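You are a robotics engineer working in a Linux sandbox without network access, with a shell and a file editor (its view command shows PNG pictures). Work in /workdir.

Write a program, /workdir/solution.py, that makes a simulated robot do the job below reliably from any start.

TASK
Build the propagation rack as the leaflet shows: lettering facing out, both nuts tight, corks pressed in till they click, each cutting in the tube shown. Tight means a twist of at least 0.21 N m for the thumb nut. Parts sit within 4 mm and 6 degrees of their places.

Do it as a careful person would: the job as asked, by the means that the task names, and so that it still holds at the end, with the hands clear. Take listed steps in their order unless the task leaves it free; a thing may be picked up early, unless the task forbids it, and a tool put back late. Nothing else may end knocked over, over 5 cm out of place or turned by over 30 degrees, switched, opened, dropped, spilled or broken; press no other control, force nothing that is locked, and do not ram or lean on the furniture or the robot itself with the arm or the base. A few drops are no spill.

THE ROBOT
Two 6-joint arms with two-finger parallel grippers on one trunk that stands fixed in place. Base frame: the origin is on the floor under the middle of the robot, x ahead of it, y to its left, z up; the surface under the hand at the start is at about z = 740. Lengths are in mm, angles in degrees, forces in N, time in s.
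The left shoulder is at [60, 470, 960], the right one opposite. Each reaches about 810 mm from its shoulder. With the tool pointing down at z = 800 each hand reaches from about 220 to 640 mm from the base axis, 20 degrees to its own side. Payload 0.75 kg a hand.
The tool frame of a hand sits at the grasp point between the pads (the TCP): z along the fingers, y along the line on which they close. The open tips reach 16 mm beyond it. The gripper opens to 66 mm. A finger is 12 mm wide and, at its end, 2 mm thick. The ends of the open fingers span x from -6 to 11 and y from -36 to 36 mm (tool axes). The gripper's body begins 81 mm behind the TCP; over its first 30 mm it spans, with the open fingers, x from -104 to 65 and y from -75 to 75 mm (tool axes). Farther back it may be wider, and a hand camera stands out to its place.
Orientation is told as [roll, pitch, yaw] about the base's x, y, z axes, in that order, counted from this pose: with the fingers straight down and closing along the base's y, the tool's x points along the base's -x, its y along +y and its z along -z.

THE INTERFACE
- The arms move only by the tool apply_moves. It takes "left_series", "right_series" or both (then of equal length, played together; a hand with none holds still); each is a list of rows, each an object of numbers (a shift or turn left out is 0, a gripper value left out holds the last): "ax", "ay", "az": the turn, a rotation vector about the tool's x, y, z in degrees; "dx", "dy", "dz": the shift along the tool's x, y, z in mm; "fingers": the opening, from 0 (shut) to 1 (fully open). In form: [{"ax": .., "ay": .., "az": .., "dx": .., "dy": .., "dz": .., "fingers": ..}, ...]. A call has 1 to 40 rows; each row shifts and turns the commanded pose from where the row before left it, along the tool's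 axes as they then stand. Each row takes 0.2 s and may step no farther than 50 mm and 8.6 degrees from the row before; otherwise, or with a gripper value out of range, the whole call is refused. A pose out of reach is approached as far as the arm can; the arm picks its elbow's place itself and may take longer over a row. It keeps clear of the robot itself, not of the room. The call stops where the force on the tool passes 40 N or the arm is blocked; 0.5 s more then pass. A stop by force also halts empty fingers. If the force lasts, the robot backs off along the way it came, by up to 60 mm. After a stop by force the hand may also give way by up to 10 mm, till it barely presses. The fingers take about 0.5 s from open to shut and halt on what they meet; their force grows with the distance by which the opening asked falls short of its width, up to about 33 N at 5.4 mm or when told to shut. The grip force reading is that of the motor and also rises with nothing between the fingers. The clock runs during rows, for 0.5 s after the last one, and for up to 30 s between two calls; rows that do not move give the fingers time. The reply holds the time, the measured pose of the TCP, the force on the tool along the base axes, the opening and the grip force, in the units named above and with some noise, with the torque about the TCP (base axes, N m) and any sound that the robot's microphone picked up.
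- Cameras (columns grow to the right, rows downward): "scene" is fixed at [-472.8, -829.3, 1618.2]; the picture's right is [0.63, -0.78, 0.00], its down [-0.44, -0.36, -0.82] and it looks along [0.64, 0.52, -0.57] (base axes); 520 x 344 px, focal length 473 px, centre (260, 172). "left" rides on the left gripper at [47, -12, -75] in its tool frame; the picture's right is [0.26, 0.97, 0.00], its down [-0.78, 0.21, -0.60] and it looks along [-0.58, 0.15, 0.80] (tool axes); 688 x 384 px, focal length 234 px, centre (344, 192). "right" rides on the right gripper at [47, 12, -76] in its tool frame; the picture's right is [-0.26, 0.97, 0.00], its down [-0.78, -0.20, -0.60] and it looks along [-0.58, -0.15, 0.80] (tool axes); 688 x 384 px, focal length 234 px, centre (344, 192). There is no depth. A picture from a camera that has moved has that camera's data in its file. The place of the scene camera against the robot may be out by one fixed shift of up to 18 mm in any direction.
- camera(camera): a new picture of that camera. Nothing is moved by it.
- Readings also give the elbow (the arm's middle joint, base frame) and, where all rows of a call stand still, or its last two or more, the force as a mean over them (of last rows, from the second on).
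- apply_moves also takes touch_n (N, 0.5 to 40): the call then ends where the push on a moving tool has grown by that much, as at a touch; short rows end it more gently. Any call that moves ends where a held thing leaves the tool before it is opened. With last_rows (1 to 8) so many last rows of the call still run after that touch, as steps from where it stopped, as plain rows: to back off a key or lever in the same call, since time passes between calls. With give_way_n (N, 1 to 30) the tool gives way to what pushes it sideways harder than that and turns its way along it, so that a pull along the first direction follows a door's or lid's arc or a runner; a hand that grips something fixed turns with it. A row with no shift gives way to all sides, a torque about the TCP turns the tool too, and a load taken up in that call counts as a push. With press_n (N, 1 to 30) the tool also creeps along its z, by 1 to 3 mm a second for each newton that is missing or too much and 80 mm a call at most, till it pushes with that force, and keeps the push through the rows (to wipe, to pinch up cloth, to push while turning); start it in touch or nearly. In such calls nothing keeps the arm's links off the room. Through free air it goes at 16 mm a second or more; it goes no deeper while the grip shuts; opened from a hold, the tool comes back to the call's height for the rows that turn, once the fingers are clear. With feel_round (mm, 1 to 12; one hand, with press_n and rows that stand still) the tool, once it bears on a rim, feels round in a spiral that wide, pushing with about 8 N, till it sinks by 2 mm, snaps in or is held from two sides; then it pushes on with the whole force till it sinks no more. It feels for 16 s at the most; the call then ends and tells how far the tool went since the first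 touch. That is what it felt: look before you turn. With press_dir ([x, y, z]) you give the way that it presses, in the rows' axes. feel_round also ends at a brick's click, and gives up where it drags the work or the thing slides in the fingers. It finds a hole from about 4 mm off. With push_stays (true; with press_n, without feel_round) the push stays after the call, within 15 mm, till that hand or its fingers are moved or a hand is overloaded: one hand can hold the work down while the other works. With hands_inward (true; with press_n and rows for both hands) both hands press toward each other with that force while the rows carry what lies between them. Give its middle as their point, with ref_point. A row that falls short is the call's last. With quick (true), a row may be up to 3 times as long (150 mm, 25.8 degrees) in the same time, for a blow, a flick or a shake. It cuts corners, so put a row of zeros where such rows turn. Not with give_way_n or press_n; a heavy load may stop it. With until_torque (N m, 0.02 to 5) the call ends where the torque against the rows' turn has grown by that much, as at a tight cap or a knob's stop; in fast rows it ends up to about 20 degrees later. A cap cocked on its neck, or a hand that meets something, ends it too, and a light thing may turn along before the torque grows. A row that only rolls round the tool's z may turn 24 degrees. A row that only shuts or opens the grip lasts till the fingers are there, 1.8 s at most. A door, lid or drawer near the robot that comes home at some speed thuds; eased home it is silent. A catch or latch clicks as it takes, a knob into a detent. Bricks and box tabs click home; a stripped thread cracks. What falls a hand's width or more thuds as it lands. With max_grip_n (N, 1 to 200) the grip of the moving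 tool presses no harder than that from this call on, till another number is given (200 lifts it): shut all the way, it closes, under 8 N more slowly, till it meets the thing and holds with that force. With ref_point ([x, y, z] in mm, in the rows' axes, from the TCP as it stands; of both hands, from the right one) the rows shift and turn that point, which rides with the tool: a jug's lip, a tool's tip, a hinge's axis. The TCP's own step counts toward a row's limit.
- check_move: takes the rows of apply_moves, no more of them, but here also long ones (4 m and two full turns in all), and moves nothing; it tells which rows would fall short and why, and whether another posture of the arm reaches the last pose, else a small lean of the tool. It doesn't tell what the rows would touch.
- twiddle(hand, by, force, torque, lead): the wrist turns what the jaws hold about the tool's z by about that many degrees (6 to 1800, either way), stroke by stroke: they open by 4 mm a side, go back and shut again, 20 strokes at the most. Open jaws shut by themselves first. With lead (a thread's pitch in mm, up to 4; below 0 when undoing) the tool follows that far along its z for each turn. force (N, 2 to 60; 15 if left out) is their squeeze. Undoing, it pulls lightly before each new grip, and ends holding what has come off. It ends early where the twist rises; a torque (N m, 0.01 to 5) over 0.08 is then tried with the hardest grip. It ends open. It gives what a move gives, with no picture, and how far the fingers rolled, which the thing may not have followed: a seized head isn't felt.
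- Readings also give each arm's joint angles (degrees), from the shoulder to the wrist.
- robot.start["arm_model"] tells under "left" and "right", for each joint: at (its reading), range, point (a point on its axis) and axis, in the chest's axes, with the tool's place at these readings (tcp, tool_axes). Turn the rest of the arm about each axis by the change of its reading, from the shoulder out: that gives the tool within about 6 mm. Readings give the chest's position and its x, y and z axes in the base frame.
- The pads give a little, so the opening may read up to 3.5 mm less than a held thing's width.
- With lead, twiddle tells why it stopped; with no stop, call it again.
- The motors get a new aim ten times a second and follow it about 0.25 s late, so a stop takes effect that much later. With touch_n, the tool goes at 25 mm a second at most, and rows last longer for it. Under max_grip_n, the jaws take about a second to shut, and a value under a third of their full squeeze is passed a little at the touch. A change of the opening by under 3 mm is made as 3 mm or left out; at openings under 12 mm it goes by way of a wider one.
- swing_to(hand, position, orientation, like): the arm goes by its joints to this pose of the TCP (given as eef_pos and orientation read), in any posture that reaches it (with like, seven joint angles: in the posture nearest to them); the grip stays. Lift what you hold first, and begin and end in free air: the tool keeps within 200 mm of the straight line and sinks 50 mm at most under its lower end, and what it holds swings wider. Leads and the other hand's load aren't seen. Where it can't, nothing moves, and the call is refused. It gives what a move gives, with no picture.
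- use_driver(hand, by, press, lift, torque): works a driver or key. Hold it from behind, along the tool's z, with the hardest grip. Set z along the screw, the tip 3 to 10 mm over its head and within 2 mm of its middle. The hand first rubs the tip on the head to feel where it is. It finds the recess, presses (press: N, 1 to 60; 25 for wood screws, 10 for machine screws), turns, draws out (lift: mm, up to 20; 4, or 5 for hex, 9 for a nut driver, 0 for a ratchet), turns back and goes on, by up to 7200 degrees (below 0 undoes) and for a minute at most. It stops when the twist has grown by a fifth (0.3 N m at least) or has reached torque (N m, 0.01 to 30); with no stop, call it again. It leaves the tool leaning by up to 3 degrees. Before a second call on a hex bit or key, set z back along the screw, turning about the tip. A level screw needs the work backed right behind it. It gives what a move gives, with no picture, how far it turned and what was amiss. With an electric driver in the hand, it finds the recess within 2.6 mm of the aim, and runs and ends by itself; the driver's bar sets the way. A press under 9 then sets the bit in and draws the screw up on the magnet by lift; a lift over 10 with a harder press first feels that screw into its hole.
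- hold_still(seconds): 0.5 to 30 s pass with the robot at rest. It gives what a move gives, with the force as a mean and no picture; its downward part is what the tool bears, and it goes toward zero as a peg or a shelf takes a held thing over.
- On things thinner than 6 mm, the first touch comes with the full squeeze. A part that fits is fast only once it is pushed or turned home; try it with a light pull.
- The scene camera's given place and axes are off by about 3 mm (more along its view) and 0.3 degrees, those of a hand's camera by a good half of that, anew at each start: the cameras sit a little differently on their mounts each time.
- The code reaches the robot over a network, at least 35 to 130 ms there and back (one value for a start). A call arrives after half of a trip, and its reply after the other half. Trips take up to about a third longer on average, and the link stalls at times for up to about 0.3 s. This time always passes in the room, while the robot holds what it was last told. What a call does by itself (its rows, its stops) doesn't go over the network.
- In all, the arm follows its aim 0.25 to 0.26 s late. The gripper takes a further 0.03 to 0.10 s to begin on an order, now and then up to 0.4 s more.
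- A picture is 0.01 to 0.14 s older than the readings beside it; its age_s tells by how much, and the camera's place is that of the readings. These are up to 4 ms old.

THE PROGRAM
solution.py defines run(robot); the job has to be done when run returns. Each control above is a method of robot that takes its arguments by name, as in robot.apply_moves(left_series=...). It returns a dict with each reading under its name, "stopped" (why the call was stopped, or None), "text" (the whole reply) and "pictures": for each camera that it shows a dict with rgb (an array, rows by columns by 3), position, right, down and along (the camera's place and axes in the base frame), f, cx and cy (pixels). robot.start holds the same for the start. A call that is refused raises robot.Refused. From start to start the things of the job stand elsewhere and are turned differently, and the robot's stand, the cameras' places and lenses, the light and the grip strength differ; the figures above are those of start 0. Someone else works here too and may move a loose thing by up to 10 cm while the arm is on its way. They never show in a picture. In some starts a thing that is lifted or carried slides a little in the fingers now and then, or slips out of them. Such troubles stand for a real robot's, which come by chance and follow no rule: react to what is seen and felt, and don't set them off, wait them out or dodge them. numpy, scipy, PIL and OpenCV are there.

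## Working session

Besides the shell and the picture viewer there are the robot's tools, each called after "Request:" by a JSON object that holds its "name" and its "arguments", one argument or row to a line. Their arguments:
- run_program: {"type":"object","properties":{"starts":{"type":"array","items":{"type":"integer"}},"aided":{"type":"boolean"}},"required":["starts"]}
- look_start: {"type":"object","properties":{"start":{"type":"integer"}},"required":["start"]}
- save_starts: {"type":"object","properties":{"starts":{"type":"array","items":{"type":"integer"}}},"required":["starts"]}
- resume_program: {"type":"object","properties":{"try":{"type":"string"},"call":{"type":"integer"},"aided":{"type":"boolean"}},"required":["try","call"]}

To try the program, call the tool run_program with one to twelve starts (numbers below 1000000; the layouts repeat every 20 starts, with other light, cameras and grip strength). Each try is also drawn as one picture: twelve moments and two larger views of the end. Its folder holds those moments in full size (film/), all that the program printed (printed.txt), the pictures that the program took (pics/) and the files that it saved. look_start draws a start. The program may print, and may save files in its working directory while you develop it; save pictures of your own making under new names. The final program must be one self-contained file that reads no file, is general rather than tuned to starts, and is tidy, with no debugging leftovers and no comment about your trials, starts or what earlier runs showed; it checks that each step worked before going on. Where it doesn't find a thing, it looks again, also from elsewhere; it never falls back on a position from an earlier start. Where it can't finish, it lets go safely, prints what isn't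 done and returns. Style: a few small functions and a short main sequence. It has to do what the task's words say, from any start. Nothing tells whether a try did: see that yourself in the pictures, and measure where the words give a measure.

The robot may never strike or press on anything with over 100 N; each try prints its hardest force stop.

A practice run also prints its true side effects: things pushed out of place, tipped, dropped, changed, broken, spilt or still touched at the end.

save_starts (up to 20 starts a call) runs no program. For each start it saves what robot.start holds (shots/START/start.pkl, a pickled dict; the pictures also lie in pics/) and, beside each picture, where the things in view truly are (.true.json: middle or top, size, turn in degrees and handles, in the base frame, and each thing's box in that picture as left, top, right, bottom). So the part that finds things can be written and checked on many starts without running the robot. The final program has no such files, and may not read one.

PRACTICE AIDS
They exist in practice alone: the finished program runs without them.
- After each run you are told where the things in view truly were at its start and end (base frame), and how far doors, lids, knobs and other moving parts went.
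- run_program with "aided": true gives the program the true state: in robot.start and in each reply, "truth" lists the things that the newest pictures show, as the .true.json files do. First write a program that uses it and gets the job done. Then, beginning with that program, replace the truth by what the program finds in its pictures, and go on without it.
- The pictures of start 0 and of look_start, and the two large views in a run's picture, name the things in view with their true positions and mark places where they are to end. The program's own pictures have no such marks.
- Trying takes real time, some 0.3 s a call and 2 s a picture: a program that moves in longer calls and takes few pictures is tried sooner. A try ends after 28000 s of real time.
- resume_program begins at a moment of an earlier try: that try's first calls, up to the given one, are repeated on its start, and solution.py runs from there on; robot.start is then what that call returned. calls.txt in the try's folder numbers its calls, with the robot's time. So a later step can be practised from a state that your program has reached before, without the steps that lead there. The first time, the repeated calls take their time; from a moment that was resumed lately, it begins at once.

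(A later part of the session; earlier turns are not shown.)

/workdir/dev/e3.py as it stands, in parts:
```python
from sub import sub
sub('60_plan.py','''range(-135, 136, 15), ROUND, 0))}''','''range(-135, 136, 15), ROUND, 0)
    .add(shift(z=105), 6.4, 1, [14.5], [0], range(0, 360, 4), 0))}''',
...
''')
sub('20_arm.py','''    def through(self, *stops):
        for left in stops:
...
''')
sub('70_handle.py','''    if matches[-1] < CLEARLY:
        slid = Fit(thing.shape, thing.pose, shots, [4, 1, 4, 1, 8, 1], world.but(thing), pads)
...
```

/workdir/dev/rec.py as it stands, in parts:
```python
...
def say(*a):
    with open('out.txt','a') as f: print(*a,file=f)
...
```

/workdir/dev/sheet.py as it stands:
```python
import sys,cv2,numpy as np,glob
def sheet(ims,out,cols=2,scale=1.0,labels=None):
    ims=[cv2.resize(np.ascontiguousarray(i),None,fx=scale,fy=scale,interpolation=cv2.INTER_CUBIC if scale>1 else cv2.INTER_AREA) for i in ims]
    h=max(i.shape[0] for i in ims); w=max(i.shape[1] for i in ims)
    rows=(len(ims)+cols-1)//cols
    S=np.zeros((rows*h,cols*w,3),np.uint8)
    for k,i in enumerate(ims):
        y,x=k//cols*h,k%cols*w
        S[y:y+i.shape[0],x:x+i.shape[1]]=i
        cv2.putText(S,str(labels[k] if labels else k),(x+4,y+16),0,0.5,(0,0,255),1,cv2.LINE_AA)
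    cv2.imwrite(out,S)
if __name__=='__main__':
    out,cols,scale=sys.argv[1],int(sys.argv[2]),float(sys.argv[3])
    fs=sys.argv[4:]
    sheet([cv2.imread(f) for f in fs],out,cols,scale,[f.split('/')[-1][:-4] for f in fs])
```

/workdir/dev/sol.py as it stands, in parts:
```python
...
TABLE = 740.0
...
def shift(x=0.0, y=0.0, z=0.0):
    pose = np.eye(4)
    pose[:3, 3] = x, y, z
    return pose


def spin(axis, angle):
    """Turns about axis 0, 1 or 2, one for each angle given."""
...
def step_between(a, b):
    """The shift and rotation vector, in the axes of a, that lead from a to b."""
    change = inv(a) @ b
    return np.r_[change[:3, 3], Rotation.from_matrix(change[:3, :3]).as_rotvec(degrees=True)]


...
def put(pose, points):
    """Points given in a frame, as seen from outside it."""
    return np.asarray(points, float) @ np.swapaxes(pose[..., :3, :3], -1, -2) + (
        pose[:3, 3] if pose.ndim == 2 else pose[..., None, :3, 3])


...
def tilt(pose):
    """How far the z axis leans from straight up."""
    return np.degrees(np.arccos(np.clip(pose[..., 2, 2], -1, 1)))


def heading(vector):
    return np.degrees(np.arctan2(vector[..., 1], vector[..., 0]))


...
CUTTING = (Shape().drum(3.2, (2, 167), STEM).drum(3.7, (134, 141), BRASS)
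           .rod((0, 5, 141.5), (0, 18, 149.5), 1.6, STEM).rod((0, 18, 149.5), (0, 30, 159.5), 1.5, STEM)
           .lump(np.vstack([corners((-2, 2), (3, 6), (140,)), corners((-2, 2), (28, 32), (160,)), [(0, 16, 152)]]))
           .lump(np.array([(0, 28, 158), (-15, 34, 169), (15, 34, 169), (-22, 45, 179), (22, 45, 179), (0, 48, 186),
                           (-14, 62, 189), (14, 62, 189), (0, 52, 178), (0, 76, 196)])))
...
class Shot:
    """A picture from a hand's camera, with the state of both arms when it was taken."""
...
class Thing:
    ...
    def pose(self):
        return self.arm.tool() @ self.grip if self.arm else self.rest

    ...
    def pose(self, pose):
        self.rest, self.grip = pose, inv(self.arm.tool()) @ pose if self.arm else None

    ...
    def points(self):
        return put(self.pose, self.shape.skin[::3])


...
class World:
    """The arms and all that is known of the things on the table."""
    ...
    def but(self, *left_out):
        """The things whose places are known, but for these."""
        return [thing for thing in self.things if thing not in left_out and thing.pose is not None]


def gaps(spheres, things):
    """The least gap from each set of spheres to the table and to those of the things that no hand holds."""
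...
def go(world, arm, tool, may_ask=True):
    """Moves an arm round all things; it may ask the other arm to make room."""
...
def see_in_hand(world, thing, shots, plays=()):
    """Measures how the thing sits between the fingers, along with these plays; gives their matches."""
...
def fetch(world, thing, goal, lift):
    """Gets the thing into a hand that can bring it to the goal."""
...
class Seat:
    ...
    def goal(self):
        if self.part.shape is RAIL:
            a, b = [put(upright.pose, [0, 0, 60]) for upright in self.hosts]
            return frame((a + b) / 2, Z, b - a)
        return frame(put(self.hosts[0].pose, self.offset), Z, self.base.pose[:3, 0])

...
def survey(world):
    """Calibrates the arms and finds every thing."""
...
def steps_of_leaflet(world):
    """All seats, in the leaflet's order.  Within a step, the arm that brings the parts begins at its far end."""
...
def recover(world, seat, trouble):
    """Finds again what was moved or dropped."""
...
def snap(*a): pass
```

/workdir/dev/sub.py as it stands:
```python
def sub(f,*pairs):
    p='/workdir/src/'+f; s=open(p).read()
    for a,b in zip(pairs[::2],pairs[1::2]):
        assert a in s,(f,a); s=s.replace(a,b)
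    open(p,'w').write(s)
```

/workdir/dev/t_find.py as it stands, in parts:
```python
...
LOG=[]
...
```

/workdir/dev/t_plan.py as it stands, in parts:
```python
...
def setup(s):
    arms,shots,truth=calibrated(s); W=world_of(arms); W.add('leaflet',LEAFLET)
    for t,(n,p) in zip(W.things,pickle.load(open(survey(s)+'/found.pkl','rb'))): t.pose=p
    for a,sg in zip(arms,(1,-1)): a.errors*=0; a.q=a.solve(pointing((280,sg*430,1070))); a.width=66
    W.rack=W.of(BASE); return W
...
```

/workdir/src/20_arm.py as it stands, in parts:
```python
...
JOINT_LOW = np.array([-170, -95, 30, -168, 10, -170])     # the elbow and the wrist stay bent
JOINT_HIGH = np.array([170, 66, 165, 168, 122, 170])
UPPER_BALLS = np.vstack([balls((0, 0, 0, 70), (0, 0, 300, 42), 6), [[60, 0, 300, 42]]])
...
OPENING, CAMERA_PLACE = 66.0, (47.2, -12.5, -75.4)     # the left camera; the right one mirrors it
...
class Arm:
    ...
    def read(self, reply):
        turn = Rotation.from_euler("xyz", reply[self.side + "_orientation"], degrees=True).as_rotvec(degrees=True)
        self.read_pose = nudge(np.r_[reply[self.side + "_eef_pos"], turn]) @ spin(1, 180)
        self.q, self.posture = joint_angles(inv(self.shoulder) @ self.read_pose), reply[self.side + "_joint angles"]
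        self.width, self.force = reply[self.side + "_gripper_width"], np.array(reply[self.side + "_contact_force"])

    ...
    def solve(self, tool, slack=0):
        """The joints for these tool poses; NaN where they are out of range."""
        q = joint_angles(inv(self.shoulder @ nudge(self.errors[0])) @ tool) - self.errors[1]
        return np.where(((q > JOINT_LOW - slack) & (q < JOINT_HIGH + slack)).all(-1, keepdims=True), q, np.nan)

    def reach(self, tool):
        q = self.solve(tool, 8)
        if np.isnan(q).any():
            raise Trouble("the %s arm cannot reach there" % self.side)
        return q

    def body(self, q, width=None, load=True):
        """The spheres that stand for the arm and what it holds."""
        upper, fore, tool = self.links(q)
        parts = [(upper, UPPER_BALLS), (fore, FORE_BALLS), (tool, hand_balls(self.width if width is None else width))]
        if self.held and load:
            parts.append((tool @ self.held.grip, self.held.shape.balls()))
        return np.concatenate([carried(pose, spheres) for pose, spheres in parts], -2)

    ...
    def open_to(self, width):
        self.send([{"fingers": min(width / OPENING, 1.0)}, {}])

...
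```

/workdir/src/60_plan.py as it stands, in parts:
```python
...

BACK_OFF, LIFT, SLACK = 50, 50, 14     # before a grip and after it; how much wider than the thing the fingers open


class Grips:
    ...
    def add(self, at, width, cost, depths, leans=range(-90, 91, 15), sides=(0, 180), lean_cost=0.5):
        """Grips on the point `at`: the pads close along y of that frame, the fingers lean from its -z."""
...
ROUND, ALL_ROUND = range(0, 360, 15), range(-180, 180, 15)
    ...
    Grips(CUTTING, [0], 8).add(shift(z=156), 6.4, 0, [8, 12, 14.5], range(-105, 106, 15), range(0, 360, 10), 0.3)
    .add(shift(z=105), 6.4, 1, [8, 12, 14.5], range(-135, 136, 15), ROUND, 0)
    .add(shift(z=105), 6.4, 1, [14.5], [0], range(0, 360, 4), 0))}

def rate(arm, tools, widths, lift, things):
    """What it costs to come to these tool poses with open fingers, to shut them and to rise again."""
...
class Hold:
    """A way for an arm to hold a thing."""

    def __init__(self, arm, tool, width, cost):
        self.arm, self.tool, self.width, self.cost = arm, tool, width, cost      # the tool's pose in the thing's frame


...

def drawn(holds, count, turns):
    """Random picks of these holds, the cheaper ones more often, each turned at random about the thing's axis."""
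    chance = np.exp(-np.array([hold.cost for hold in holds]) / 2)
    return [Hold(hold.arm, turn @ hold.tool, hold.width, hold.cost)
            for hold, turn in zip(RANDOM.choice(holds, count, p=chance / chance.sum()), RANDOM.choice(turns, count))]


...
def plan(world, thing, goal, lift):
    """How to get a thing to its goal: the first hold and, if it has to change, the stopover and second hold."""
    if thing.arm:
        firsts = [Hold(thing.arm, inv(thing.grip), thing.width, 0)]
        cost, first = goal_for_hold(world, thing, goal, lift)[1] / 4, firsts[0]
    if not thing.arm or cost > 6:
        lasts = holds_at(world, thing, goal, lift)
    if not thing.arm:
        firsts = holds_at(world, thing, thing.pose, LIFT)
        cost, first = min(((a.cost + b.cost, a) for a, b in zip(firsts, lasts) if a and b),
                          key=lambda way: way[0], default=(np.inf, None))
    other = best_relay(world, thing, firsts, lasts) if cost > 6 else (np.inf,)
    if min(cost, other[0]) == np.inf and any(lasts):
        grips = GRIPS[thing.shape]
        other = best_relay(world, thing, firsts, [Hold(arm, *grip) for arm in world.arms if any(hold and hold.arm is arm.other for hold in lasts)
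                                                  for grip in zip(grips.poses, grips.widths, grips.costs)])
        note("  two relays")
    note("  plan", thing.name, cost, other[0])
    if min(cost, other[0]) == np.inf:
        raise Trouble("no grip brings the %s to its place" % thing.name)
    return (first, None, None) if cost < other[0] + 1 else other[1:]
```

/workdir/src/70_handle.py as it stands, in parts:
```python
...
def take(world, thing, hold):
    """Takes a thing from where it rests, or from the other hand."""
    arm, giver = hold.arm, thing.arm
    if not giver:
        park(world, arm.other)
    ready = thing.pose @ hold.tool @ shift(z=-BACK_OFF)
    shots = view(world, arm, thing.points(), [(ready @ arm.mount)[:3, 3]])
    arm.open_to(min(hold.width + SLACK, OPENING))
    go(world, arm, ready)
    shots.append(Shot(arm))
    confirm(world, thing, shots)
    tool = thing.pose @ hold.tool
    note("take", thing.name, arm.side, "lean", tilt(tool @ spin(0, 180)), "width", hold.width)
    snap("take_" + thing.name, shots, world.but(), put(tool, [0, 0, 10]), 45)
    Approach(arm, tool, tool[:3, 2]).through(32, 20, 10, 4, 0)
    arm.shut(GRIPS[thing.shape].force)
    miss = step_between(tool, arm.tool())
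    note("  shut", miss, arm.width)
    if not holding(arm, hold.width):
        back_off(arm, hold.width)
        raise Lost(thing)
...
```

```bash
cd /workdir; cat dev/t_g14.py dev/rec.py dev/build.py dev/res.sh dev/tr.sh dev/o.sh; cat dev/t_plan.py
```

```text
from t_plan import *
import t_plan; t_plan.LOG=[]
W=setup(14); todo=steps_of_leaflet(W)
for seat in todo:
    if seat.part.name!='green cutting': seat.part.pose=seat.goal(); W.rack.append(seat.part)
    else: S=seat
p=S.part; print(p.pose[:3,3],p.pose[:3,2],p.pose[:3,1]); p.pose=shift(z=max(0,TABLE-put(p.pose,p.shape.skin[:100])[:,2].min()))@p.pose
F=[h for h in holds_at(W,p,p.pose,LIFT) if h]; L=[h for h in holds_at(W,p,S.goal(),138) if h]
print(len(F),[(h.arm.side,round(h.cost,1),h.tool[:3,3].round(),tilt(p.pose@h.tool@spin(0,180)).round()) for h in sorted(F,key=lambda h:h.cost)[:5]])
print(len(L),[(h.arm.side,round(h.cost,1),h.tool[:3,3].round()) for h in sorted(L,key=lambda h:h.cost)[:5]])
for k in range(4):
    try: a,b,c=plan(W,p,S.goal(),138); print(t_plan.LOG[-1],b[:3,3])
    except Trouble as e: print(e)
arm=W.arms[1]; G=GRIPS[CUTTING]; tools=p.pose@G.poses
ways = np.array([tools, shift(z=5) @ tools, tools @ shift(z=-18), tools @ shift(z=-BACK_OFF), shift(z=25) @ tools, shift(z=50) @ tools])
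q=arm.solve(ways); ok=np.isfinite(q).all((0,2)); print(ok.sum(),np.isfinite(q).all(2).sum(1))
g=np.array([gaps(arm.body(q[w,ok],6.4+14*(w>0),load=False),W.but(p)) for w in range(6)]).T
for i in np.argsort(-g[:,0])[:12]: T=tools[ok][i]; print(G.poses[ok][i][:3,3].round(),'roll',np.degrees(np.arcsin(T[2,1])).round(),'lean',tilt(T@spin(0,180)).round(),g[i],q[0,ok][i])
import pickle,time as _time,traceback,os,sys
np.set_printoptions(precision=2,suppress=True,linewidth=190)
cv2.setNumThreads(1)
def say(*a):
    with open('out.txt','a') as f: print(*a,file=f)
class Recorder:
    def __init__(s,robot):
        s._r=robot; s.start=robot.start; s.Refused=robot.Refused; s.log=[('start',{},s.slim(robot.start))]; s.calls=0
    def slim(s,r):
        return {k:({c:{a:b for a,b in p.items() if a!='rgb'} for c,p in v.items()} if k=='pictures' else v) for k,v in r.items()}
    def __getattr__(s,name):
        f=getattr(s._r,name)
        def call(**k):
            s.calls+=1
            try: r=f(**k)
            except s.Refused as e:
                s.log.append((name,k,str(e))); say('REFUSED',name,str(e)[:300]); raise
            s.log.append((name,k,s.slim(r))); return r
        return call
def recorded(run):
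    def outer(robot):
        global REC
        REC=Recorder(robot); t=_time.process_time()
        try: run(REC)
        except BaseException:
            say(traceback.format_exc()); print(traceback.format_exc()[-600:])
        finally:
            say('cpu',round(_time.process_time()-t,1),'calls',REC.calls); pickle.dump(REC.log,open('rec.pkl','wb'))
    return outer
def overlay(shot,things,at,mm,px=330):
    r=min(mm*shot.f/norm(at-shot.eye)*1.2,340); s=px/2/r; x,y=shot.pixels(at)
    M=np.array([[s,0,px/2-s*x],[0,s,px/2-s*y]]); im=cv2.warpAffine(shot.rgb[:,:,::-1].copy(),M,(px,px),flags=cv2.INTER_CUBIC)
    im=(255*(im/max(np.percentile(im,99),1)).clip(0,1)**.65).astype('u1')
    for t in things:
        p=t.pose_in(shot); c=edge_clues(t.shape,p,p,shot,in_sight([o for o in things if o is not t],shot,t.shape),3)
        if c:
            for u,a in zip(c[4],c[5]):
                u=M@np.r_[u,1]; a=a[::-1]*[1,-1]*2
                if abs(u).max()<999: cv2.line(im,tuple(((u-a)*16).astype(int)),tuple(((u+a)*16).astype(int)),(255,255,0) if t.arm else (255,0,255),1,cv2.LINE_AA,4)
    return im[::-1,::-1]
SNAPS=[0]
def snap(tag,shots,things,at,mm=40):
    SNAPS[0]+=1; os.makedirs('snap',exist_ok=True)
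    cv2.imwrite('snap/%03d_%s.png'%(SNAPS[0],tag.replace(' ','_')),np.hstack([overlay(s,things,at,mm) for s in shots]))
import re
def txt(r): return '| '+' '.join(l for l in r['text'].split('\n') if not re.match(r'(left|right|chest|time)',l))[:330]+' t%.0f'%r['time']+''.join(' F%s'%np.array(r[k]) for k in r if 'mean force' in k)
def note(*a): say(*[np.round(x,2) if isinstance(x,(float,np.floating)) else txt(x) if isinstance(x,dict) else x for x in a])
SHAPES={k:v for k,v in globals().items() if isinstance(v,Shape)}
def keep(W,todo):
    name={v:k for k,v in SHAPES.items()}; I=W.things.index; tag=19-len(todo); t=[r['time'] for n,k,r in REC.log if isinstance(r,dict) and 'time' in r][-1]
    pickle.dump(dict(things=[(t.name,name[t.shape],t.rest,t.arm and t.arm.side,t.grip,t.width,t.margin,t.colours) for t in W.things],rack=[I(t) for t in W.rack],
        seats=[(I(s.part),I(s.base),[I(h) for h in s.hosts],s.offset,s.entries) for s in todo],
        arms=[(a.errors,a.cast,a.mount,a.aim,True,a.shoulder) for a in W.arms]),open('state_%s.pkl'%tag,'wb'))
    return 'state %d call %d t %.0f'%(tag,REC.calls+CALL0[0],t)
CALL0=[0]
def restore(robot,blob):
    import base64
    S=pickle.loads(base64.b64decode(blob)); robot.start=dict(robot.start); robot.start.setdefault('pictures',{})
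    for s in('left','right'): robot.start['pictures'].setdefault(s,dict(position=[0,0,0],along=[0,0,1],right=[1,0,0]))
    robot.start.setdefault('arm_model',{s:{'point':[0,[0,0,0]]} for s in('left','right')})
    W=World(robot); W.things=T=[]
    for a,v in zip(W.arms,S['arms']): a.errors,a.cast,a.mount,a.aim,a.sure_of_aim,a.shoulder=v; a.read(robot.start)
    for n,sh,rest,side,grip,width,margin,colours in S['things']:
        t=W.add(n,SHAPES[sh],rest); t.grip,t.width,t.margin,t.colours=grip,width,margin,colours
        if side: t.arm=W.arms[side=='right']; t.arm.held=t
    W.rack=[T[i] for i in S['rack']]
    return W,[Seat(T[p],T[b],[T[h] for h in hs],o,e) for p,b,hs,o,e in S['seats']]
"""build.py [dev-script...|-]: joins src/*.py into solution.py. With arguments: recorder + scripts appended. Without: note()/snap() lines stripped."""
import glob,sys,os,re
os.chdir('/workdir')
text=''.join(open(f).read().rstrip()+'\n\n\n' for f in sorted(glob.glob('src/*.py'))).rstrip()+'\n'
open('dev/sol.py','w').write(text+'\ndef note(*a): pass\ndef snap(*a): pass\n')
if len(sys.argv)>1:
    text+='\n\n'+open('dev/rec.py').read()
    for f in sys.argv[1:]:
        if f!='-': text+='\n'+open(f).read()
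    text+='\nrun=recorded(run)\n'
else:
    text=re.sub(r'(?m)^\s*(note|snap)\(.*\n','',text)
open('solution.py','w').write(text)
print(text.count('\n'),'lines')
#!/bin/bash
# res.sh RUN STATE [STEPS]: builds a resume from that state; prints the call number
cd /workdir; R=$(ls -d runs/$1*); C=$(grep -a "^STEP.* state $2 call" $R/out.txt | sed 's/.* call \([0-9]*\).*/\1/')
python3 dev/blob.py $R/state_$2.pkl; echo "CALL=$C; STEPS=${3:-99}" >> dev/x_blob.py; python3 dev/build.py dev/x_blob.py dev/x_res.py; echo $R call $C
#!/bin/bash
# tr.sh RUN : steps and troubles, compact
for d in /workdir/runs/$1*; do echo "== $(basename $d) $(tail -1 $d/out.txt)"; grep -a "^STEP\|^TROUBLE\|^REFUSED\|Error" $d/out.txt | sed 's/^STEP \(.*\) state \([0-9]*\) call \([0-9]*\).*/[\2 \1@\3]/; s/^TROUBLE [a-z]* \(plate \|nut \|cutting \)\?the /!/; s/; the commanded.*//; s/stopped in row [0-9]* ([a-z ]*): //; s/is not where it was/lost/; s/thumb //g; s/ cutting//g; s/name //g' | cut -c1-90 | uniq -c | awk '{n=$1; $1=""; printf "%s%s", $0, (n>1?" x"n:"")} END{print ""}'; done
#!/bin/bash
# o.sh run : condensed log
grep -v "^     \|^    stop\|together\|~~~" /workdir/runs/$1/out.txt | awk '/^    turn/{t=t" "$3; n++; next} n{if(!/^stroke/) print "   turns",substr(t,length(t)-40); n=0; t=""} /^stroke/{s++; sl=$0; next} s{print "  ",s,"strokes, last",sl; s=0} /^   push/{l=$0; next} l{print l; l=""} {print}' | cut -c1-${2:-250}
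from t_find import *
sol.note=lambda *a:LOG.append(a)
def setup(s):
    arms,shots,truth=calibrated(s); W=world_of(arms); W.add('leaflet',LEAFLET)
    for t,(n,p) in zip(W.things,pickle.load(open(survey(s)+'/found.pkl','rb'))): t.pose=p
    for a,sg in zip(arms,(1,-1)): a.errors*=0; a.q=a.solve(pointing((280,sg*430,1070))); a.width=66
    W.rack=W.of(BASE); return W
if __name__=='__main__':
  for s in map(int,sys.argv[1:]):
    W=setup(s); out=[]; t0=time.process_time()
    todo=steps_of_leaflet(W)
    while todo:
        seat=next_seat(W,todo); todo.index(seat) and out.append('(skip)'); todo.remove(seat)
        LOG=[]; p=seat.part; goal=seat.goal(); p.pose=shift(z=max(0,TABLE-put(p.pose,p.shape.skin[:100])[:,2].min()))@p.pose
        try:
            first,stop,second=plan(W,p,goal,seat.entries[0]+ABOVE); _,_,c,o=LOG[-1][:4]
            if second is not None: (o>4.5 or p.shape not in(NUT,UPRIGHT) or tilt(p.pose)>20) and out.append('%s:%s%s%s%.0f'%(p.name[:5]+'2'*(len(LOG)>1),first.arm.side[0],'_' if put(stop,p.shape.skin)[:,2].min()<745 else '^',second.arm.side[0],o))
            elif c>6: out.append('%s:%s%.0f'%(p.name[:5],first.arm.side[0],c))
        except Trouble as e: out.append(p.name.upper()+'!')
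        p.pose=goal; W.rack.append(p)
        if p.shape is NUT:
            try: a,t=best_arc(W,W.arms,p); lean=tilt(t[0]@spin(0,180)); (lean>1 or len(t)<60) and out.append('arc:%s%d/%.0f'%(a.side[0],len(t)*4,lean))
            except Trouble: out.append('ARC!')
    print(s,round(time.process_time()-t0),*out,flush=True)
```

```bash
cd /workdir; cat dev/off.py; cat dev/x_t.py
```

```text
"""Offline helpers: load recorded runs as Shots."""
import sys,glob,pickle,time,os
sys.path.insert(0,'/workdir/dev')
from sol import *
import sol
from sheet import sheet
np.set_printoptions(precision=2,suppress=True,linewidth=190)
cv2.setNumThreads(1)
class Fake:
    class Refused(Exception): pass
    def __init__(s,run):
        s.log=pickle.load(open(run+'/rec.pkl','rb')); s.start=s.log[0][2]
        s.files=sorted([f for f in glob.glob(run+'/pics/*.png') if not os.path.basename(f).startswith('000_')],key=lambda f:int(os.path.basename(f).split('_')[0]))
    def camera(s,camera): return s.now
    def hold_still(s,seconds): return s.last
def load(run,limit=9999):
    R=Fake(run); arms=[Arm(R,s) for s in('left','right')]; arms[0].other,arms[1].other=arms[1],arms[0]
    shots=[];truth={}
    for name,k,r in R.log:
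        if isinstance(r,str): continue
        for t in r.get('truth',[]): truth[t['name'],tuple(t['centre'])]=t
        if name=='camera':
            if len(shots)>=limit: break
            r['pictures'][k['camera']]['rgb']=cv2.imread(R.files[len(shots)])[:,:,::-1].copy(); R.now=r
            shots.append(Shot(arms[k['camera']=='right']))
        elif 'left_eef_pos' in r:
            R.last=r
            for a in arms: a.read(r)
    for a in arms: balance_white(a,shots[:24])
    return arms,shots,list(truth.values())
def survey(s): return glob.glob(f'/workdir/runs/00[89]_start{s}')[0]
def calibrated(s):
    arms,shots,truth=load(survey(s)); E=pickle.load(open(survey(s)+'/cal.pkl','rb'))
    for a,e in zip(arms,E): a.errors=e
    for h in shots: h.locate()
    return arms,shots,truth
def true_things(truth):
    """standing things from the truth"""
    out=[]
    def P(t,dz): return shift(*t['centre'])@spin(2,t['yaw'])@shift(z=dz)
    for t in truth:
        n=t['name']; T=None
        if t['tilt']>4: continue
        if n=='rack base': T=Thing('base',BASE,P(t,13.5)); T.pose[2,3]=767
        if n=='rack rail': T=Thing('rail',RAIL,P(t,-6))
        if n=='name plate':
            T=Thing('plate',PLATE,P(t,-21)); out.append(Thing('ltray',PARTS_TRAY,P(t,-30)@shift(y=80)))
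        if n=='rack upright': T=Thing('upright',UPRIGHT,P(t,-33))
        if n=='thumb nut': T=Thing('nut',NUT,P(t,-8))
        if n=='bored cork': T=Thing('cork',STOPPER,P(t,-1))
        if n=='rooting tube': T=Thing('tube',TUBE,P(t,-55))
        if 'cutting' in n: T=Thing(n,CUTTING,P(t,-96)@shift(y=-40.7)@spin(0,-3))
        if T: out.append(T)
    tubes=[t for t in out if t.name=='tube']
    if len(tubes)==4:
        p=tubes[0].pose.copy(); p[:3,3]=np.mean([t.pose[:3,3] for t in tubes],0); out.append(Thing('rtray',PLANT_TRAY,p@shift(0,60,-9)))
    return out
def overlay(shot,things,s=3,box=None,gamma=.7,hide=True):
    im=cv2.resize((255*(shot.rgb[:,:,::-1]/max(np.percentile(shot.rgb,99),1)).clip(0,1)**gamma).astype('u1'),None,fx=s,fy=s,interpolation=cv2.INTER_CUBIC)
    for t in things:
        p=t.pose_in(shot); c=edge_clues(t.shape,p,p,shot,in_sight([o for o in things if o is not t and hide],shot,t.shape),3)
        if c:
            for u,a in zip(c[4],c[5]):
                u=(u+.5)*s-.5; a=a[::-1]*[1,-1]*2
                cv2.line(im,tuple(((u-a)*16).astype(int)),tuple(((u+a)*16).astype(int)),(255,0,255),1,cv2.LINE_AA,4)
    if box is not None:
        (x,y),r=box; im=cv2.getRectSubPix(im,(int(2*r*s),int(2*r*s)),(float(x*s),float(y*s)))
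    return im
def crop(shot,things,at,mm,px=300):
    r=min(mm*shot.f/norm(at-shot.eye)*1.2,340); return cv2.resize(overlay(shot,things,px/2/r,(shot.pixels(at),r)),(px,px))[::-1,::-1]
def gauged(s):
    arms,shots,truth=calibrated(s); f=survey(s)+'/gauge.pkl'
    if not os.path.exists(f):
        things=true_things(truth); A=[];B=[]
        for t in things:
            if t.name in('base','rail','ltray','rtray'):
                r=Fit(t.shape,t.pose,shots[::2],[4,4,3,.3,.3,.7],[o for o in things if o is not t])
                P=ring(30,0,4); A.append(put(r.pose,P)); B.append(put(t.pose,P))
        A,B=np.vstack(A),np.vstack(B); R=Rotation.align_vectors(B-B.mean(0),A-A.mean(0))[0].as_matrix(); G=np.eye(4); G[:3,:3]=R; G[:3,3]=B.mean(0)-R@A.mean(0)
        pickle.dump(G,open(f,'wb')); c=shift(400,0,750); print(s,'gauge',step_between(c,G@c),'res',norm(put(G,A)-B,axis=1).max().round(1))
    G=pickle.load(open(f,'rb'))
    for a in arms: a.errors[0]=step_between(a.shoulder,G@a.shoulder@nudge(a.errors[0]))
    for h in shots: h.locate()
    return arms,shots,truth
def replay(run,state):
    """world and shots of a run, with the calibration and things of a saved state"""
    arms,shots,truth=load(run); S=pickle.load(open(f'{run}/state_{state}.pkl','rb'))
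    for a,v in zip(arms,S['arms']): a.errors,a.cast=v[:2]
    for h in shots: h.locate()
    return arms,shots,[Thing(n,getattr(sol,sh),rest) for n,sh,rest,*_ in S['things']]
def state_world(run,state,call):
    """World as saved in a state, with the arms' readings of this call"""
    R=Fake(run); S=pickle.load(open(f'{run}/state_{state}.pkl','rb')); W=World(R); W.things=T=[]
    r=[r for n,k,r in R.log[:call+1] if isinstance(r,dict) and 'left_eef_pos' in r][-1]
    for a,v in zip(W.arms,S['arms']): a.errors,a.cast,a.mount,a.aim,a.sure_of_aim,a.shoulder=v; a.read(r)
    for n,sh,rest,side,grip,width,margin,colours in S['things']:
        t=W.add(n,getattr(sol,sh),rest); t.grip,t.width,t.margin,t.colours=grip,width,margin,colours
    W.rack=[T[i] for i in S['rack']]
    return W,[Seat(T[p],T[b],[T[h] for h in hs],o,e) for p,b,hs,o,e in S['seats']]
def truth(*names):
    T={}
    for c in('left','right','scene'):
        for t in REC.camera(camera=c).get('truth',[]):
            if any(n in t['name'] for n in names) and t['centre'][2]>795 and t['centre'][1]>-300: T[tuple(t['centre'])]=(t['name'],t['centre'],t['yaw'],t['tilt'])
    say('TRUTH',list(T.values()))
```

```bash
cd /workdir; python3 dev/build.py - ; cd dev; export OMP_NUM_THREADS=1 OPENBLAS_NUM_THREADS=1; time python3 t_g14.py
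```

```text
2094 lines
[ 753.13 -479.84  743.06] [-0.16  0.99  0.  ] [-0.87 -0.14  0.47]
2 [('right', np.float64(17.2), array([ -7.,  13., 107.]), np.float64(32.0)), ('right', np.float64(17.2), array([ -7.,  13., 103.]), np.float64(32.0))]
454 [('left', np.float64(0.7), array([ -2.,  -1., 164.])), ('left', np.float64(0.8), array([ -2.,  -1., 164.])), ('left', np.float64(0.8), array([ -1.,  -2., 164.])), ('left', np.float64(0.8), array([ -2.,  -1., 164.])), ('left', np.float64(0.8), array([ -1.,  -2., 164.]))]
('  plan', 'green cutting', inf, np.float64(20.431139834442)) [504.42 -78.28 957.79]
('  plan', 'green cutting', inf, np.float64(20.54223913776161)) [531.9   -9.88 976.14]
('  plan', 'green cutting', inf, np.float64(20.622880609176843)) [412.88   4.41 880.36]
('  plan', 'green cutting', inf, np.float64(20.636586781318893)) [ 441.07 -108.11  937.  ]
35 [35 42 65 81 64 81]
[ -7.  13. 107.] roll -32.0 lean 32.0 [-1.25  0.05 10.34 30.   20.05 30.  ] [  7.79  62.88  50.38   1.63  34.9  -92.57]
[ -7.  13. 103.] roll 32.0 lean 32.0 [-1.25  0.05 10.34 30.   20.05 30.  ] [ 7.38 62.91 50.32  2.   34.95 86.79]
[ -7.  12. 111.] roll -32.0 lean 35.0 [-1.98 -0.67  9.11 30.   19.33 30.  ] [ 13.32  65.16  47.   -26.89  40.17 -65.19]
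[ -7.  13. 107.] roll 32.0 lean 35.0 [-1.98 -0.67  9.11 30.   19.33 30.  ] [ 12.94  64.82  47.53 -26.76  39.84 114.45]
[ -7.  13. 103.] roll -32.0 lean 35.0 [-1.99 -0.69  9.07 30.   19.31 30.  ] [   2.28   65.82   45.52   28.53   42.28 -118.14]
[ -4.  14. 107.] roll 47.0 lean 49.0 [-2.52 -2.62  4.28 25.44 17.38 30.  ] [ 13.23  59.61  66.09 -65.82  19.51 157.45]
[-3. 13. 99.] roll 47.0 lean 49.0 [-2.53 -2.64  4.24 25.36 17.36 30.  ] [ 1.35 60.64 64.09 65.07 23.1  21.1 ]
[ -4.  14. 103.] roll -47.0 lean 49.0 [-2.53 -2.64  4.24 25.36 17.36 30.  ] [   1.74   60.3    64.66   65.47   22.7  -159.1 ]
[ -6.  10. 107.] roll -32.0 lean 32.0 [-3.38 -2.07  8.22 30.   17.93 30.  ] [  7.79  63.49  49.56   1.62  35.12 -92.55]
[ -6.  10. 103.] roll 32.0 lean 32.0 [-3.38 -2.07  8.22 30.   17.93 30.  ] [ 7.39 63.53 49.49  1.98 35.16 86.81]
[ -6.  10. 110.] roll -32.0 lean 35.0 [-4.03 -2.72  7.06 30.   17.28 30.  ] [ 13.25  65.78  46.15 -26.72  40.35 -65.45]
[ -6.  10. 106.] roll 32.0 lean 35.0 [-4.03 -2.72  7.06 30.   17.28 30.  ] [ 12.87  65.44  46.69 -26.59  40.02 114.2 ]
real	0m7.408s
user	0m7.064s
sys	0m0.263s
```

Request:
{"name": "look_start", "arguments": {
  "start": 14
}}

```text
time: 0.0
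left_eef_pos: [321.5, 147.9, 1046.7]
left_orientation: [0.9, 0.7, -0.1]
left_contact_force: [0.5, 0.4, 0.4]
left_torque: [0.03, 0.02, 0.02]
left_gripper_width: 66.0
left_gripper_force: 0.0
left_joint angles: [50.9, 11.7, 0.0, 77.4, 0.0, 92.1, 50.7]
left_elbow: [135.0, 377.8, 1242.0]
right_eef_pos: [275.2, -88.3, 1065.1]
right_orientation: [-1.0, 0.6, 0.3]
right_contact_force: [0.0, -0.2, 0.6]
right_torque: [0.02, 0.05, 0.03]
right_gripper_width: 66.0
right_gripper_force: 0.0
right_joint angles: [60.6, 16.9, 0.0, 66.4, 0.0, 97.9, 60.3]
right_elbow: [131.0, -343.8, 1230.1]
chest position: [-0.2, -0.2, 960.0]
chest axes: [[1.0, 0.0, 0.0], [0.0, 1.0, 0.0], [0.0, 0.0, 1.0]]
pictures: runs/037_start14/pics/000_scene.png, runs/037_start14/pics/000_right.png, runs/037_start14/pics/000_left.png
```

View /workdir/runs/037_start14/pics/000_scene.png

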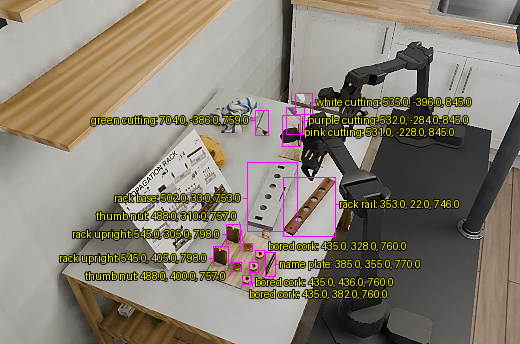

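```bash
cd /workdir; ls shots | head -30; python3 - <<'E'
import json,glob
for f in sorted(glob.glob('shots/14/*.true.json'))[:1]+glob.glob('runs/037_start14/pics/*scene*.json'):
    print(f); print(open(f).read()[:2500])
E
```

```text
0
1
10
11
12
13
14
15
16
17
18
19
2
3
4
5
6
7
8
9
runs/037_start14/pics/000_scene.json
{"position": [53.8, 1229.1, 2086.6], "right": [-0.922, -0.3872, 0.0], "down": [-0.2662, 0.6339, -0.7262], "along": [0.2812, -0.6695, -0.6875], "f": 472.6, "cx": 260.0, "cy": 172.0, "age_s": 0.119}
```

```bash
cd /workdir/dev; export OMP_NUM_THREADS=1 OPENBLAS_NUM_THREADS=1; cat > /tmp/e.py <<'E'
from sub import sub
sub('60_plan.py', '''    .add(shift(z=105), 6.4, 1, [8, 12, 14.5], range(-135, 136, 15), ROUND, 0)
    .add(shift(z=105), 6.4, 1, [14.5], [0], range(0, 360, 4), 0))}''', '''    .add(shift(z=105), 6.4, 1, [8, 12, 14.5], range(-135, 136, 15), ROUND, 0))}''',
'''    """A way for an arm to hold a thing."""

    def __init__(self, arm, tool, width, cost):
        self.arm, self.tool, self.width, self.cost = arm, tool, width, cost      # the tool's pose in the thing's frame
''', '''    """A way for an arm to hold a thing: the tool's pose in its frame, and how the shutting fingers swing it round."""

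    def __init__(self, arm, tool, width, cost, swing=None):
        self.arm, self.tool, self.width, self.cost, self.swing = arm, tool, width, cost, swing

    def tool_at(self, thing):
        return thing.pose @ (self.tool if self.swing is None else self.swing @ self.tool)
''',
'''def drawn(holds, count, turns):''', '''def slanting_holds(world, thing):
    """Holds that meet a lying cutting at a slant, for one that lies across the edge of an arm's reach."""
    stem = shift(*put(thing.pose, [0, 0, 105]))
    swings = inv(thing.pose) @ stem @ spin(2, np.array([-45, -30, 30, 45])) @ inv(stem) @ thing.pose
    tools = [inv(thing.pose) @ stem @ spin(2, heading(thing.pose[:3, 2]) + side) @ spin(1, 180 - lean) @ spin(0, roll) @ shift(x, 0, -14.5)
             for side, lean, roll, x in itertools.product((0, 180), (-50, -40, -30, 30, 40, 50), (-10, 0, 10), (1.5, -5.5))]
    return [Hold(arm, tool, 6.4, cost + 4, swing) for arm in world.arms for swing in swings
            for tool, cost in zip(tools, rate(arm, thing.pose @ swing @ tools, np.full(len(tools), 6.4 + SLANT_ROOM), LIFT, world.but()))
            if np.isfinite(cost)]


def drawn(holds, count, turns):''',
'''hold.width, hold.cost)
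            for hold, turn''', '''hold.width, hold.cost, hold.swing)
            for hold, turn''',
'''key=lambda way: way[0], default=(np.inf, None))
''', '''key=lambda way: way[0], default=(np.inf, None))
        if thing.shape is CUTTING and abs(tilt(thing.pose) - 90) < 8:
            firsts += slanting_holds(world, thing)
''',
'''how much wider than the thing the fingers open
''', '''how much wider than the thing the fingers open
SLANT_ROOM = 14     # and how much wider still for a stem that lies at a slant between them
''')
sub('70_handle.py', '''    ready = thing.pose @ hold.tool @ shift(z=-BACK_OFF)''', '''    ready = hold.tool_at(thing) @ shift(z=-BACK_OFF)''',
'''    arm.open_to(min(hold.width + SLACK, OPENING))''', '''    arm.open_to(hold.width + SLACK + SLANT_ROOM * (hold.swing is not None))''',
'''    tool = thing.pose @ hold.tool
''', '''    tool = hold.tool_at(thing)
''')
E
PYTHONPATH=. python3 /tmp/e.py; python3 build.py -; cat > t_g14.py <<'E'
from t_plan import *
import t_plan; t_plan.LOG=[]
W=setup(14); todo=steps_of_leaflet(W)
for seat in todo:
    if seat.part.name!='green cutting': seat.part.pose=seat.goal(); W.rack.append(seat.part)
    else: S=seat
p=S.part; print(p.pose[:3,3],p.pose[:3,2],p.pose[:3,1]); p.pose=shift(z=max(0,TABLE-put(p.pose,p.shape.skin[:100])[:,2].min()))@p.pose
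H=slanting_holds(W,p); print(len(H))
for h in sorted(H,key=lambda h:h.cost)[:12]:
    T=h.tool_at(p); print(round(h.cost,1),step_between(shift(),h.swing)[3:],'roll',np.degrees(np.arcsin(T[2,1])).round(),'lean',tilt(T@spin(0,180)).round(),h.arm.solve(T))
for k in range(3):
    try: a,b,c=plan(W,p,S.goal(),138); print(t_plan.LOG[-1],b[:3,3],a.swing is not None)
    except Trouble as e: print(e)
E
time python3 t_g14.py
```

```text
2110 lines
[ 753.13 -479.84  743.06] [-0.16  0.99  0.  ] [-0.87 -0.14  0.47]
4
7.6 [ 39.68 -21.23  -0.11] roll -6.0 lean 51.0 [ -1.32  64.31  56.41  64.22  35.64 -97.83]
9.4 [-39.68  21.23   0.11] roll 8.0 lean 41.0 [ 14.37  63.81  51.98 -40.06  35.51  73.67]
9.7 [ 39.68 -21.23  -0.11] roll 8.0 lean 41.0 [  0.65  64.69  50.68  41.44  37.96 102.65]
9.8 [ 39.68 -21.23  -0.11] roll -8.0 lean 41.0 [  0.9   64.86  49.78  40.73  38.35 -76.31]
('  plan', 'green cutting', inf, np.float64(11.4321697537491)) [440.   -75.28 964.78] True
('  plan', 'green cutting', inf, np.float64(11.721405384802715)) [ 452.22 -135.88  889.69] True
('  plan', 'green cutting', inf, np.float64(11.396805256183164)) [ 402.76 -143.68  969.91] True
real	0m6.400s
user	0m6.151s
sys	0m0.212s
```

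```bash
cd /workdir/dev; export OMP_NUM_THREADS=1 OPENBLAS_NUM_THREADS=1; cat > /tmp/t.py <<'E'
from t_plan import *
import t_plan; t_plan.LOG=[]
W=setup(14); p=[t for t in W.things if t.name=='green cutting'][0]; arm=W.arms[1]
stem = shift(*put(p.pose, [0, 0, 105])); print(stem[:3,3])
for sw in (-60,-45,45,60):
  for lean in (-50,-45,-40,-35,-30,30,35,40,45,50):
    for roll in (-10,-5,0,5,10):
      for side in(0,180):
        for x in (1.5,-5.5):
          T=stem@spin(2,heading(p.pose[:3,2])+side+sw)@spin(1,180-lean)@spin(0,roll)@shift(x,0,-14.5)
          ways=np.array([T, shift(z=5) @ T, T @ shift(z=-18), T @ shift(z=-BACK_OFF), shift(z=25) @ T, shift(z=50) @ T])
          q=arm.solve(ways)
          if np.isfinite(q).all():
            g=[gaps(arm.body(q[w],20.4+14*(w>0),load=False),W.but()) for w in range(6)]
            c=rate(arm,T[None],np.array([20.4]),50,W.but())[0]
            if c<6: print(sw,lean,roll,side,x,q[0].round(),np.array(g).round(1),c.round(1))
E
PYTHONPATH=. python3 /tmp/t.py
```

```text
Traceback (most recent call last):
  File "/tmp/t.py", line 1, in <module>
    from t_plan import *
  File "/workdir/dev/t_plan.py", line 1, in <module>
    from t_find import *
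  File "/workdir/dev/t_find.py", line 1, in <module>
    from off import *
  File "/workdir/dev/off.py", line 4, in <module>
    from sol import *
  File "/workdir/dev/sol.py", line 9, in <module>
    import cv2
ModuleNotFoundError: No module named 'cv2'
```

```bash
cd /workdir/dev; export OMP_NUM_THREADS=1 OPENBLAS_NUM_THREADS=1; echo $PYTHONPATH; cp /tmp/t.py t_tmp.py; python3 t_tmp.py
```

```text
[ 736.12 -376.22  743.32]
```

```bash
cd /workdir/dev; export OMP_NUM_THREADS=1 OPENBLAS_NUM_THREADS=1; sed -i 's/^stem = /for s in steps_of_leaflet(W):\n    if s.part is not p: s.part.pose=s.goal(); W.rack.append(s.part)\nstem = /; s/c<6/c<8/' t_tmp.py; python3 t_tmp.py
```

```text
[ 736.12 -376.22  743.32]
-60 45 0 0 -5.5 [  0.  64.  53.  50.  36. -74.] [-1.3  4.6  7.3 30.  19.9 30. ] 6.6
-60 50 0 0 -5.5 [ -1.  64.  57.  63.  34. -87.] [-1.4  4.3  6.6 30.  20.1 30. ] 7.0
-45 -45 -10 180 1.5 [-0. 64. 54. 53. 36. 92.] [-0.7  3.9  9.3 30.  19.  30. ] 3.9
-45 -40 -10 180 1.5 [  1.  65.  51.  41.  38. 103.] [-1.2  3.6 10.7 30.  18.9 30. ] 5.7
-45 40 10 0 -5.5 [  1.  65.  50.  41.  38. -76.] [-1.2  3.6 10.7 30.  18.9 30. ] 5.8
-45 45 10 0 -5.5 [ -0.  64.  54.  52.  36. -87.] [-0.7  3.9  9.3 30.  19.  30. ] 3.9
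-45 50 10 0 -5.5 [ -1.  64.  56.  64.  36. -98.] [-0.1  4.2  7.9 30.  19.3 30. ] 3.6
45 40 -10 180 -5.5 [ 14.  64.  52. -40.  36.  74.] [-1.2  3.6 10.1 23.2 15.4 30. ] 5.4
```

```bash
cd /workdir/dev; export OMP_NUM_THREADS=1 OPENBLAS_NUM_THREADS=1; cat > /tmp/e.py <<'E'
from sub import sub
sub('20_arm.py','np.array([170, 66, 165','np.array([170, 68, 165')
sub('60_plan.py','np.array([-45, -30, 30, 45])','np.array([-48, -32, 32, 48])','(-50, -40, -30, 30, 40, 50), (-10, 0, 10), (1.5, -5.5))]','(-50, -40, -30, 30, 40, 50), (-8, 0, 8), (1.5, -5.5))]')
E
PYTHONPATH=.:$PYTHONPATH python3 /tmp/e.py; python3 build.py -; python3 t_g14.py
cat > x_14.py <<'E'
def run(robot):
    W=World(robot); survey(W); todo=steps_of_leaflet(W)
    S=[s for s in todo if s.part.name=='green cutting'][0]
    for s in todo:
        if s is not S: s.part.pose=s.goal(); W.rack.append(s.part)
    # the things still stand in the plant tray: keep their places blocked
    p=S.part; goal=S.goal()
    for k in range(3):
        try:
            fetch(W,p,goal,138)
            go(W,p.arm,shift(z=138)@goal@inv(p.grip)); shots=[Shot(p.arm)]
            say(see_in_hand(W,p,shots)); snap('end',shots,[p],p.points().mean(0),90); say('OK',p.pose); break
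        except Trouble as e:
            say('TROUBLE',e); recover(W,S,e)
E
```

```text
2110 lines
[ 753.13 -479.84  743.06] [-0.16  0.99  0.  ] [-0.87 -0.14  0.47]
4
7.5 [ 42.32 -22.64  -0.12] roll -5.0 lean 50.0 [ -1.19  64.16  56.57  63.77  35.21 -95.49]
10.4 [ 42.32 -22.64  -0.12] roll 6.0 lean 41.0 [  0.71  64.81  50.24  40.61  38.32 105.75]
10.4 [ 42.32 -22.64  -0.12] roll -6.0 lean 41.0 [  0.95  65.02  49.26  39.88  38.77 -73.19]
10.9 [-42.32  22.64   0.12] roll 6.0 lean 41.0 [ 14.33  63.97  51.46 -39.17  35.94  70.51]
('  plan', 'green cutting', inf, np.float64(11.18983462648013)) [479.54 -62.32 968.67] True
('  plan', 'green cutting', inf, np.float64(11.311785104799183)) [ 506.15 -158.01  993.83] True
('  plan', 'green cutting', inf, np.float64(11.18896046890628)) [ 425.36 -100.8   916.25] True
```

```bash
cd /workdir/dev; export OMP_NUM_THREADS=1 OPENBLAS_NUM_THREADS=1; sed -i 's/if c<8: print/if roll==0 and side==0: print/' t_tmp.py; python3 t_tmp.py
```

```text
[ 736.12 -376.22  743.32]
-60 35 0 0 1.5 [  2.  67.  43.  30.  45. -55.] [-3.4 -1.   6.2 30.  16.1 30. ] inf
-60 40 0 0 1.5 [  1.  65.  50.  40.  39. -64.] [-3.4 -1.4  5.1 30.  15.8 30. ] inf
-60 40 0 0 -5.5 [  1.  66.  48.  38.  40. -63.] [-1.6  4.4  8.1 30.  19.7 30. ] 8.8
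-60 45 0 0 1.5 [ -0.  64.  55.  52.  35. -76.] [-3.8 -1.6  4.4 30.  15.5 30. ] inf
-60 45 0 0 -5.5 [  0.  64.  53.  50.  36. -74.] [-1.3  4.6  7.3 30.  19.9 30. ] 6.4
-60 50 0 0 1.5 [ -1.  64.  59.  65.  33. -90.] [-4.2 -1.8  3.7 28.  15.3 30. ] inf
-60 50 0 0 -5.5 [ -1.  64.  57.  63.  34. -87.] [-1.4  4.3  6.6 30.  20.1 30. ] 6.8
60 -50 0 0 1.5 [ 16.  63.  60. -66.  30. -92.] [-12.1  -7.1  -2.2   2.1  -2.2  22.6] inf
60 -50 0 0 -5.5 [ 16.  63.  62. -68.  30. -89.] [-17.5 -12.5  -6.1   3.   -2.1  18.9] inf
60 -45 0 0 1.5 [  15.   63.   57.  -51.   32. -106.] [-2.5 -2.5 -2.   4.4  1.1 26.2] inf
60 -45 0 0 -5.5 [  16.   63.   58.  -53.   32. -104.] [-3.8 -2.8 -1.4  1.6 -1.9 22.4] inf
60 -40 0 0 1.5 [  15.   64.   51.  -39.   37. -119.] [-2.7 -2.7 -1.5 19.9 15.6 29.8] inf
60 -40 0 0 -5.5 [  15.   64.   53.  -40.   35. -117.] [-3.4 -2.5 -2.1  7.5 12.1 26.2] inf
60 -35 0 0 1.5 [  14.   66.   45.  -28.   43. -129.] [-2.7  0.1  8.6 24.2 19.1 30. ] inf
60 -35 0 0 -5.5 [  14.   65.   47.  -30.   41. -127.] [-3.5 -2.7  0.4 18.7 15.6 29.8] inf
```

```bash
cd /workdir/dev; export OMP_NUM_THREADS=1 OPENBLAS_NUM_THREADS=1; cat > /tmp/e.py <<'E'
from sub import sub
sub('60_plan.py','np.array([-48, -32, 32, 48])','np.array([-58, -46, -30, 30, 46, 58])','(-8, 0, 8), (1.5, -5.5))]','(-6, 0, 6), (1.5, -5.5))]','SLANT_ROOM = 14','SLANT_ROOM = 19')
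E
PYTHONPATH=.:$PYTHONPATH python3 /tmp/e.py; python3 build.py -; python3 t_g14.py
```

```text
2110 lines
[ 753.13 -479.84  743.06] [-0.16  0.99  0.  ] [-0.87 -0.14  0.47]
12
7.3 [ 40.56 -21.7   -0.12] roll -4.0 lean 50.0 [ -2.1   66.37  51.72  60.61  40.69 -93.42]
7.5 [ 51.14 -27.36  -0.15] roll -0.0 lean 40.0 [  0.58  66.43  45.98  38.77  42.07 -64.22]
7.5 [ 40.56 -21.7   -0.12] roll 5.0 lean 40.0 [ -0.15  67.23  45.05  40.49  44.06 104.84]
7.6 [ 40.56 -21.7   -0.12] roll -5.0 lean 40.0 [  0.09  67.48  44.    39.87  44.52 -74.17]
7.7 [ 51.14 -27.36  -0.15] roll -4.0 lean 50.0 [  0.57  61.49  62.2   67.41  26.93 -92.5 ]
7.7 [-40.56  21.7    0.12] roll 5.0 lean 40.0 [ 15.24  66.11  46.85 -39.61  41.43  72.09]
7.8 [ 51.14 -27.36  -0.15] roll -0.0 lean 50.0 [ -1.24  64.45  55.66  62.21  35.85 -87.52]
9.2 [ 51.14 -27.36  -0.15] roll 0.0 lean 40.0 [  0.38  66.07  47.28  39.5   41.46 114.68]
13.0 [-51.14  27.36   0.15] roll 5.0 lean 40.0 [ 12.86  62.04  55.35 -35.    29.97  58.94]
13.0 [-51.14  27.36   0.15] roll -5.0 lean 40.0 [  13.04   61.77   56.47  -36.02   29.37 -119.8 ]
13.6 [ 51.14 -27.36  -0.15] roll -5.0 lean 40.0 [  2.36  62.79  53.78  36.74  32.42 -62.78]
13.6 [ 51.14 -27.36  -0.15] roll 5.0 lean 40.0 [  2.16  62.53  54.88  37.68  31.86 116.  ]
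('  plan', 'green cutting', inf, np.float64(11.144086635377093)) [480.38   2.67 992.88] True
('  plan', 'green cutting', inf, np.float64(11.068021874645456)) [ 404.81 -122.41  921.02] True
('  plan', 'green cutting', inf, np.float64(10.960441232831398)) [ 440.47 -131.41  999.25] True
```

```bash
cd /workdir; rm dev/x_14.py dev/t_tmp.py; python3 dev/build.py -
```

```text
2110 lines
```

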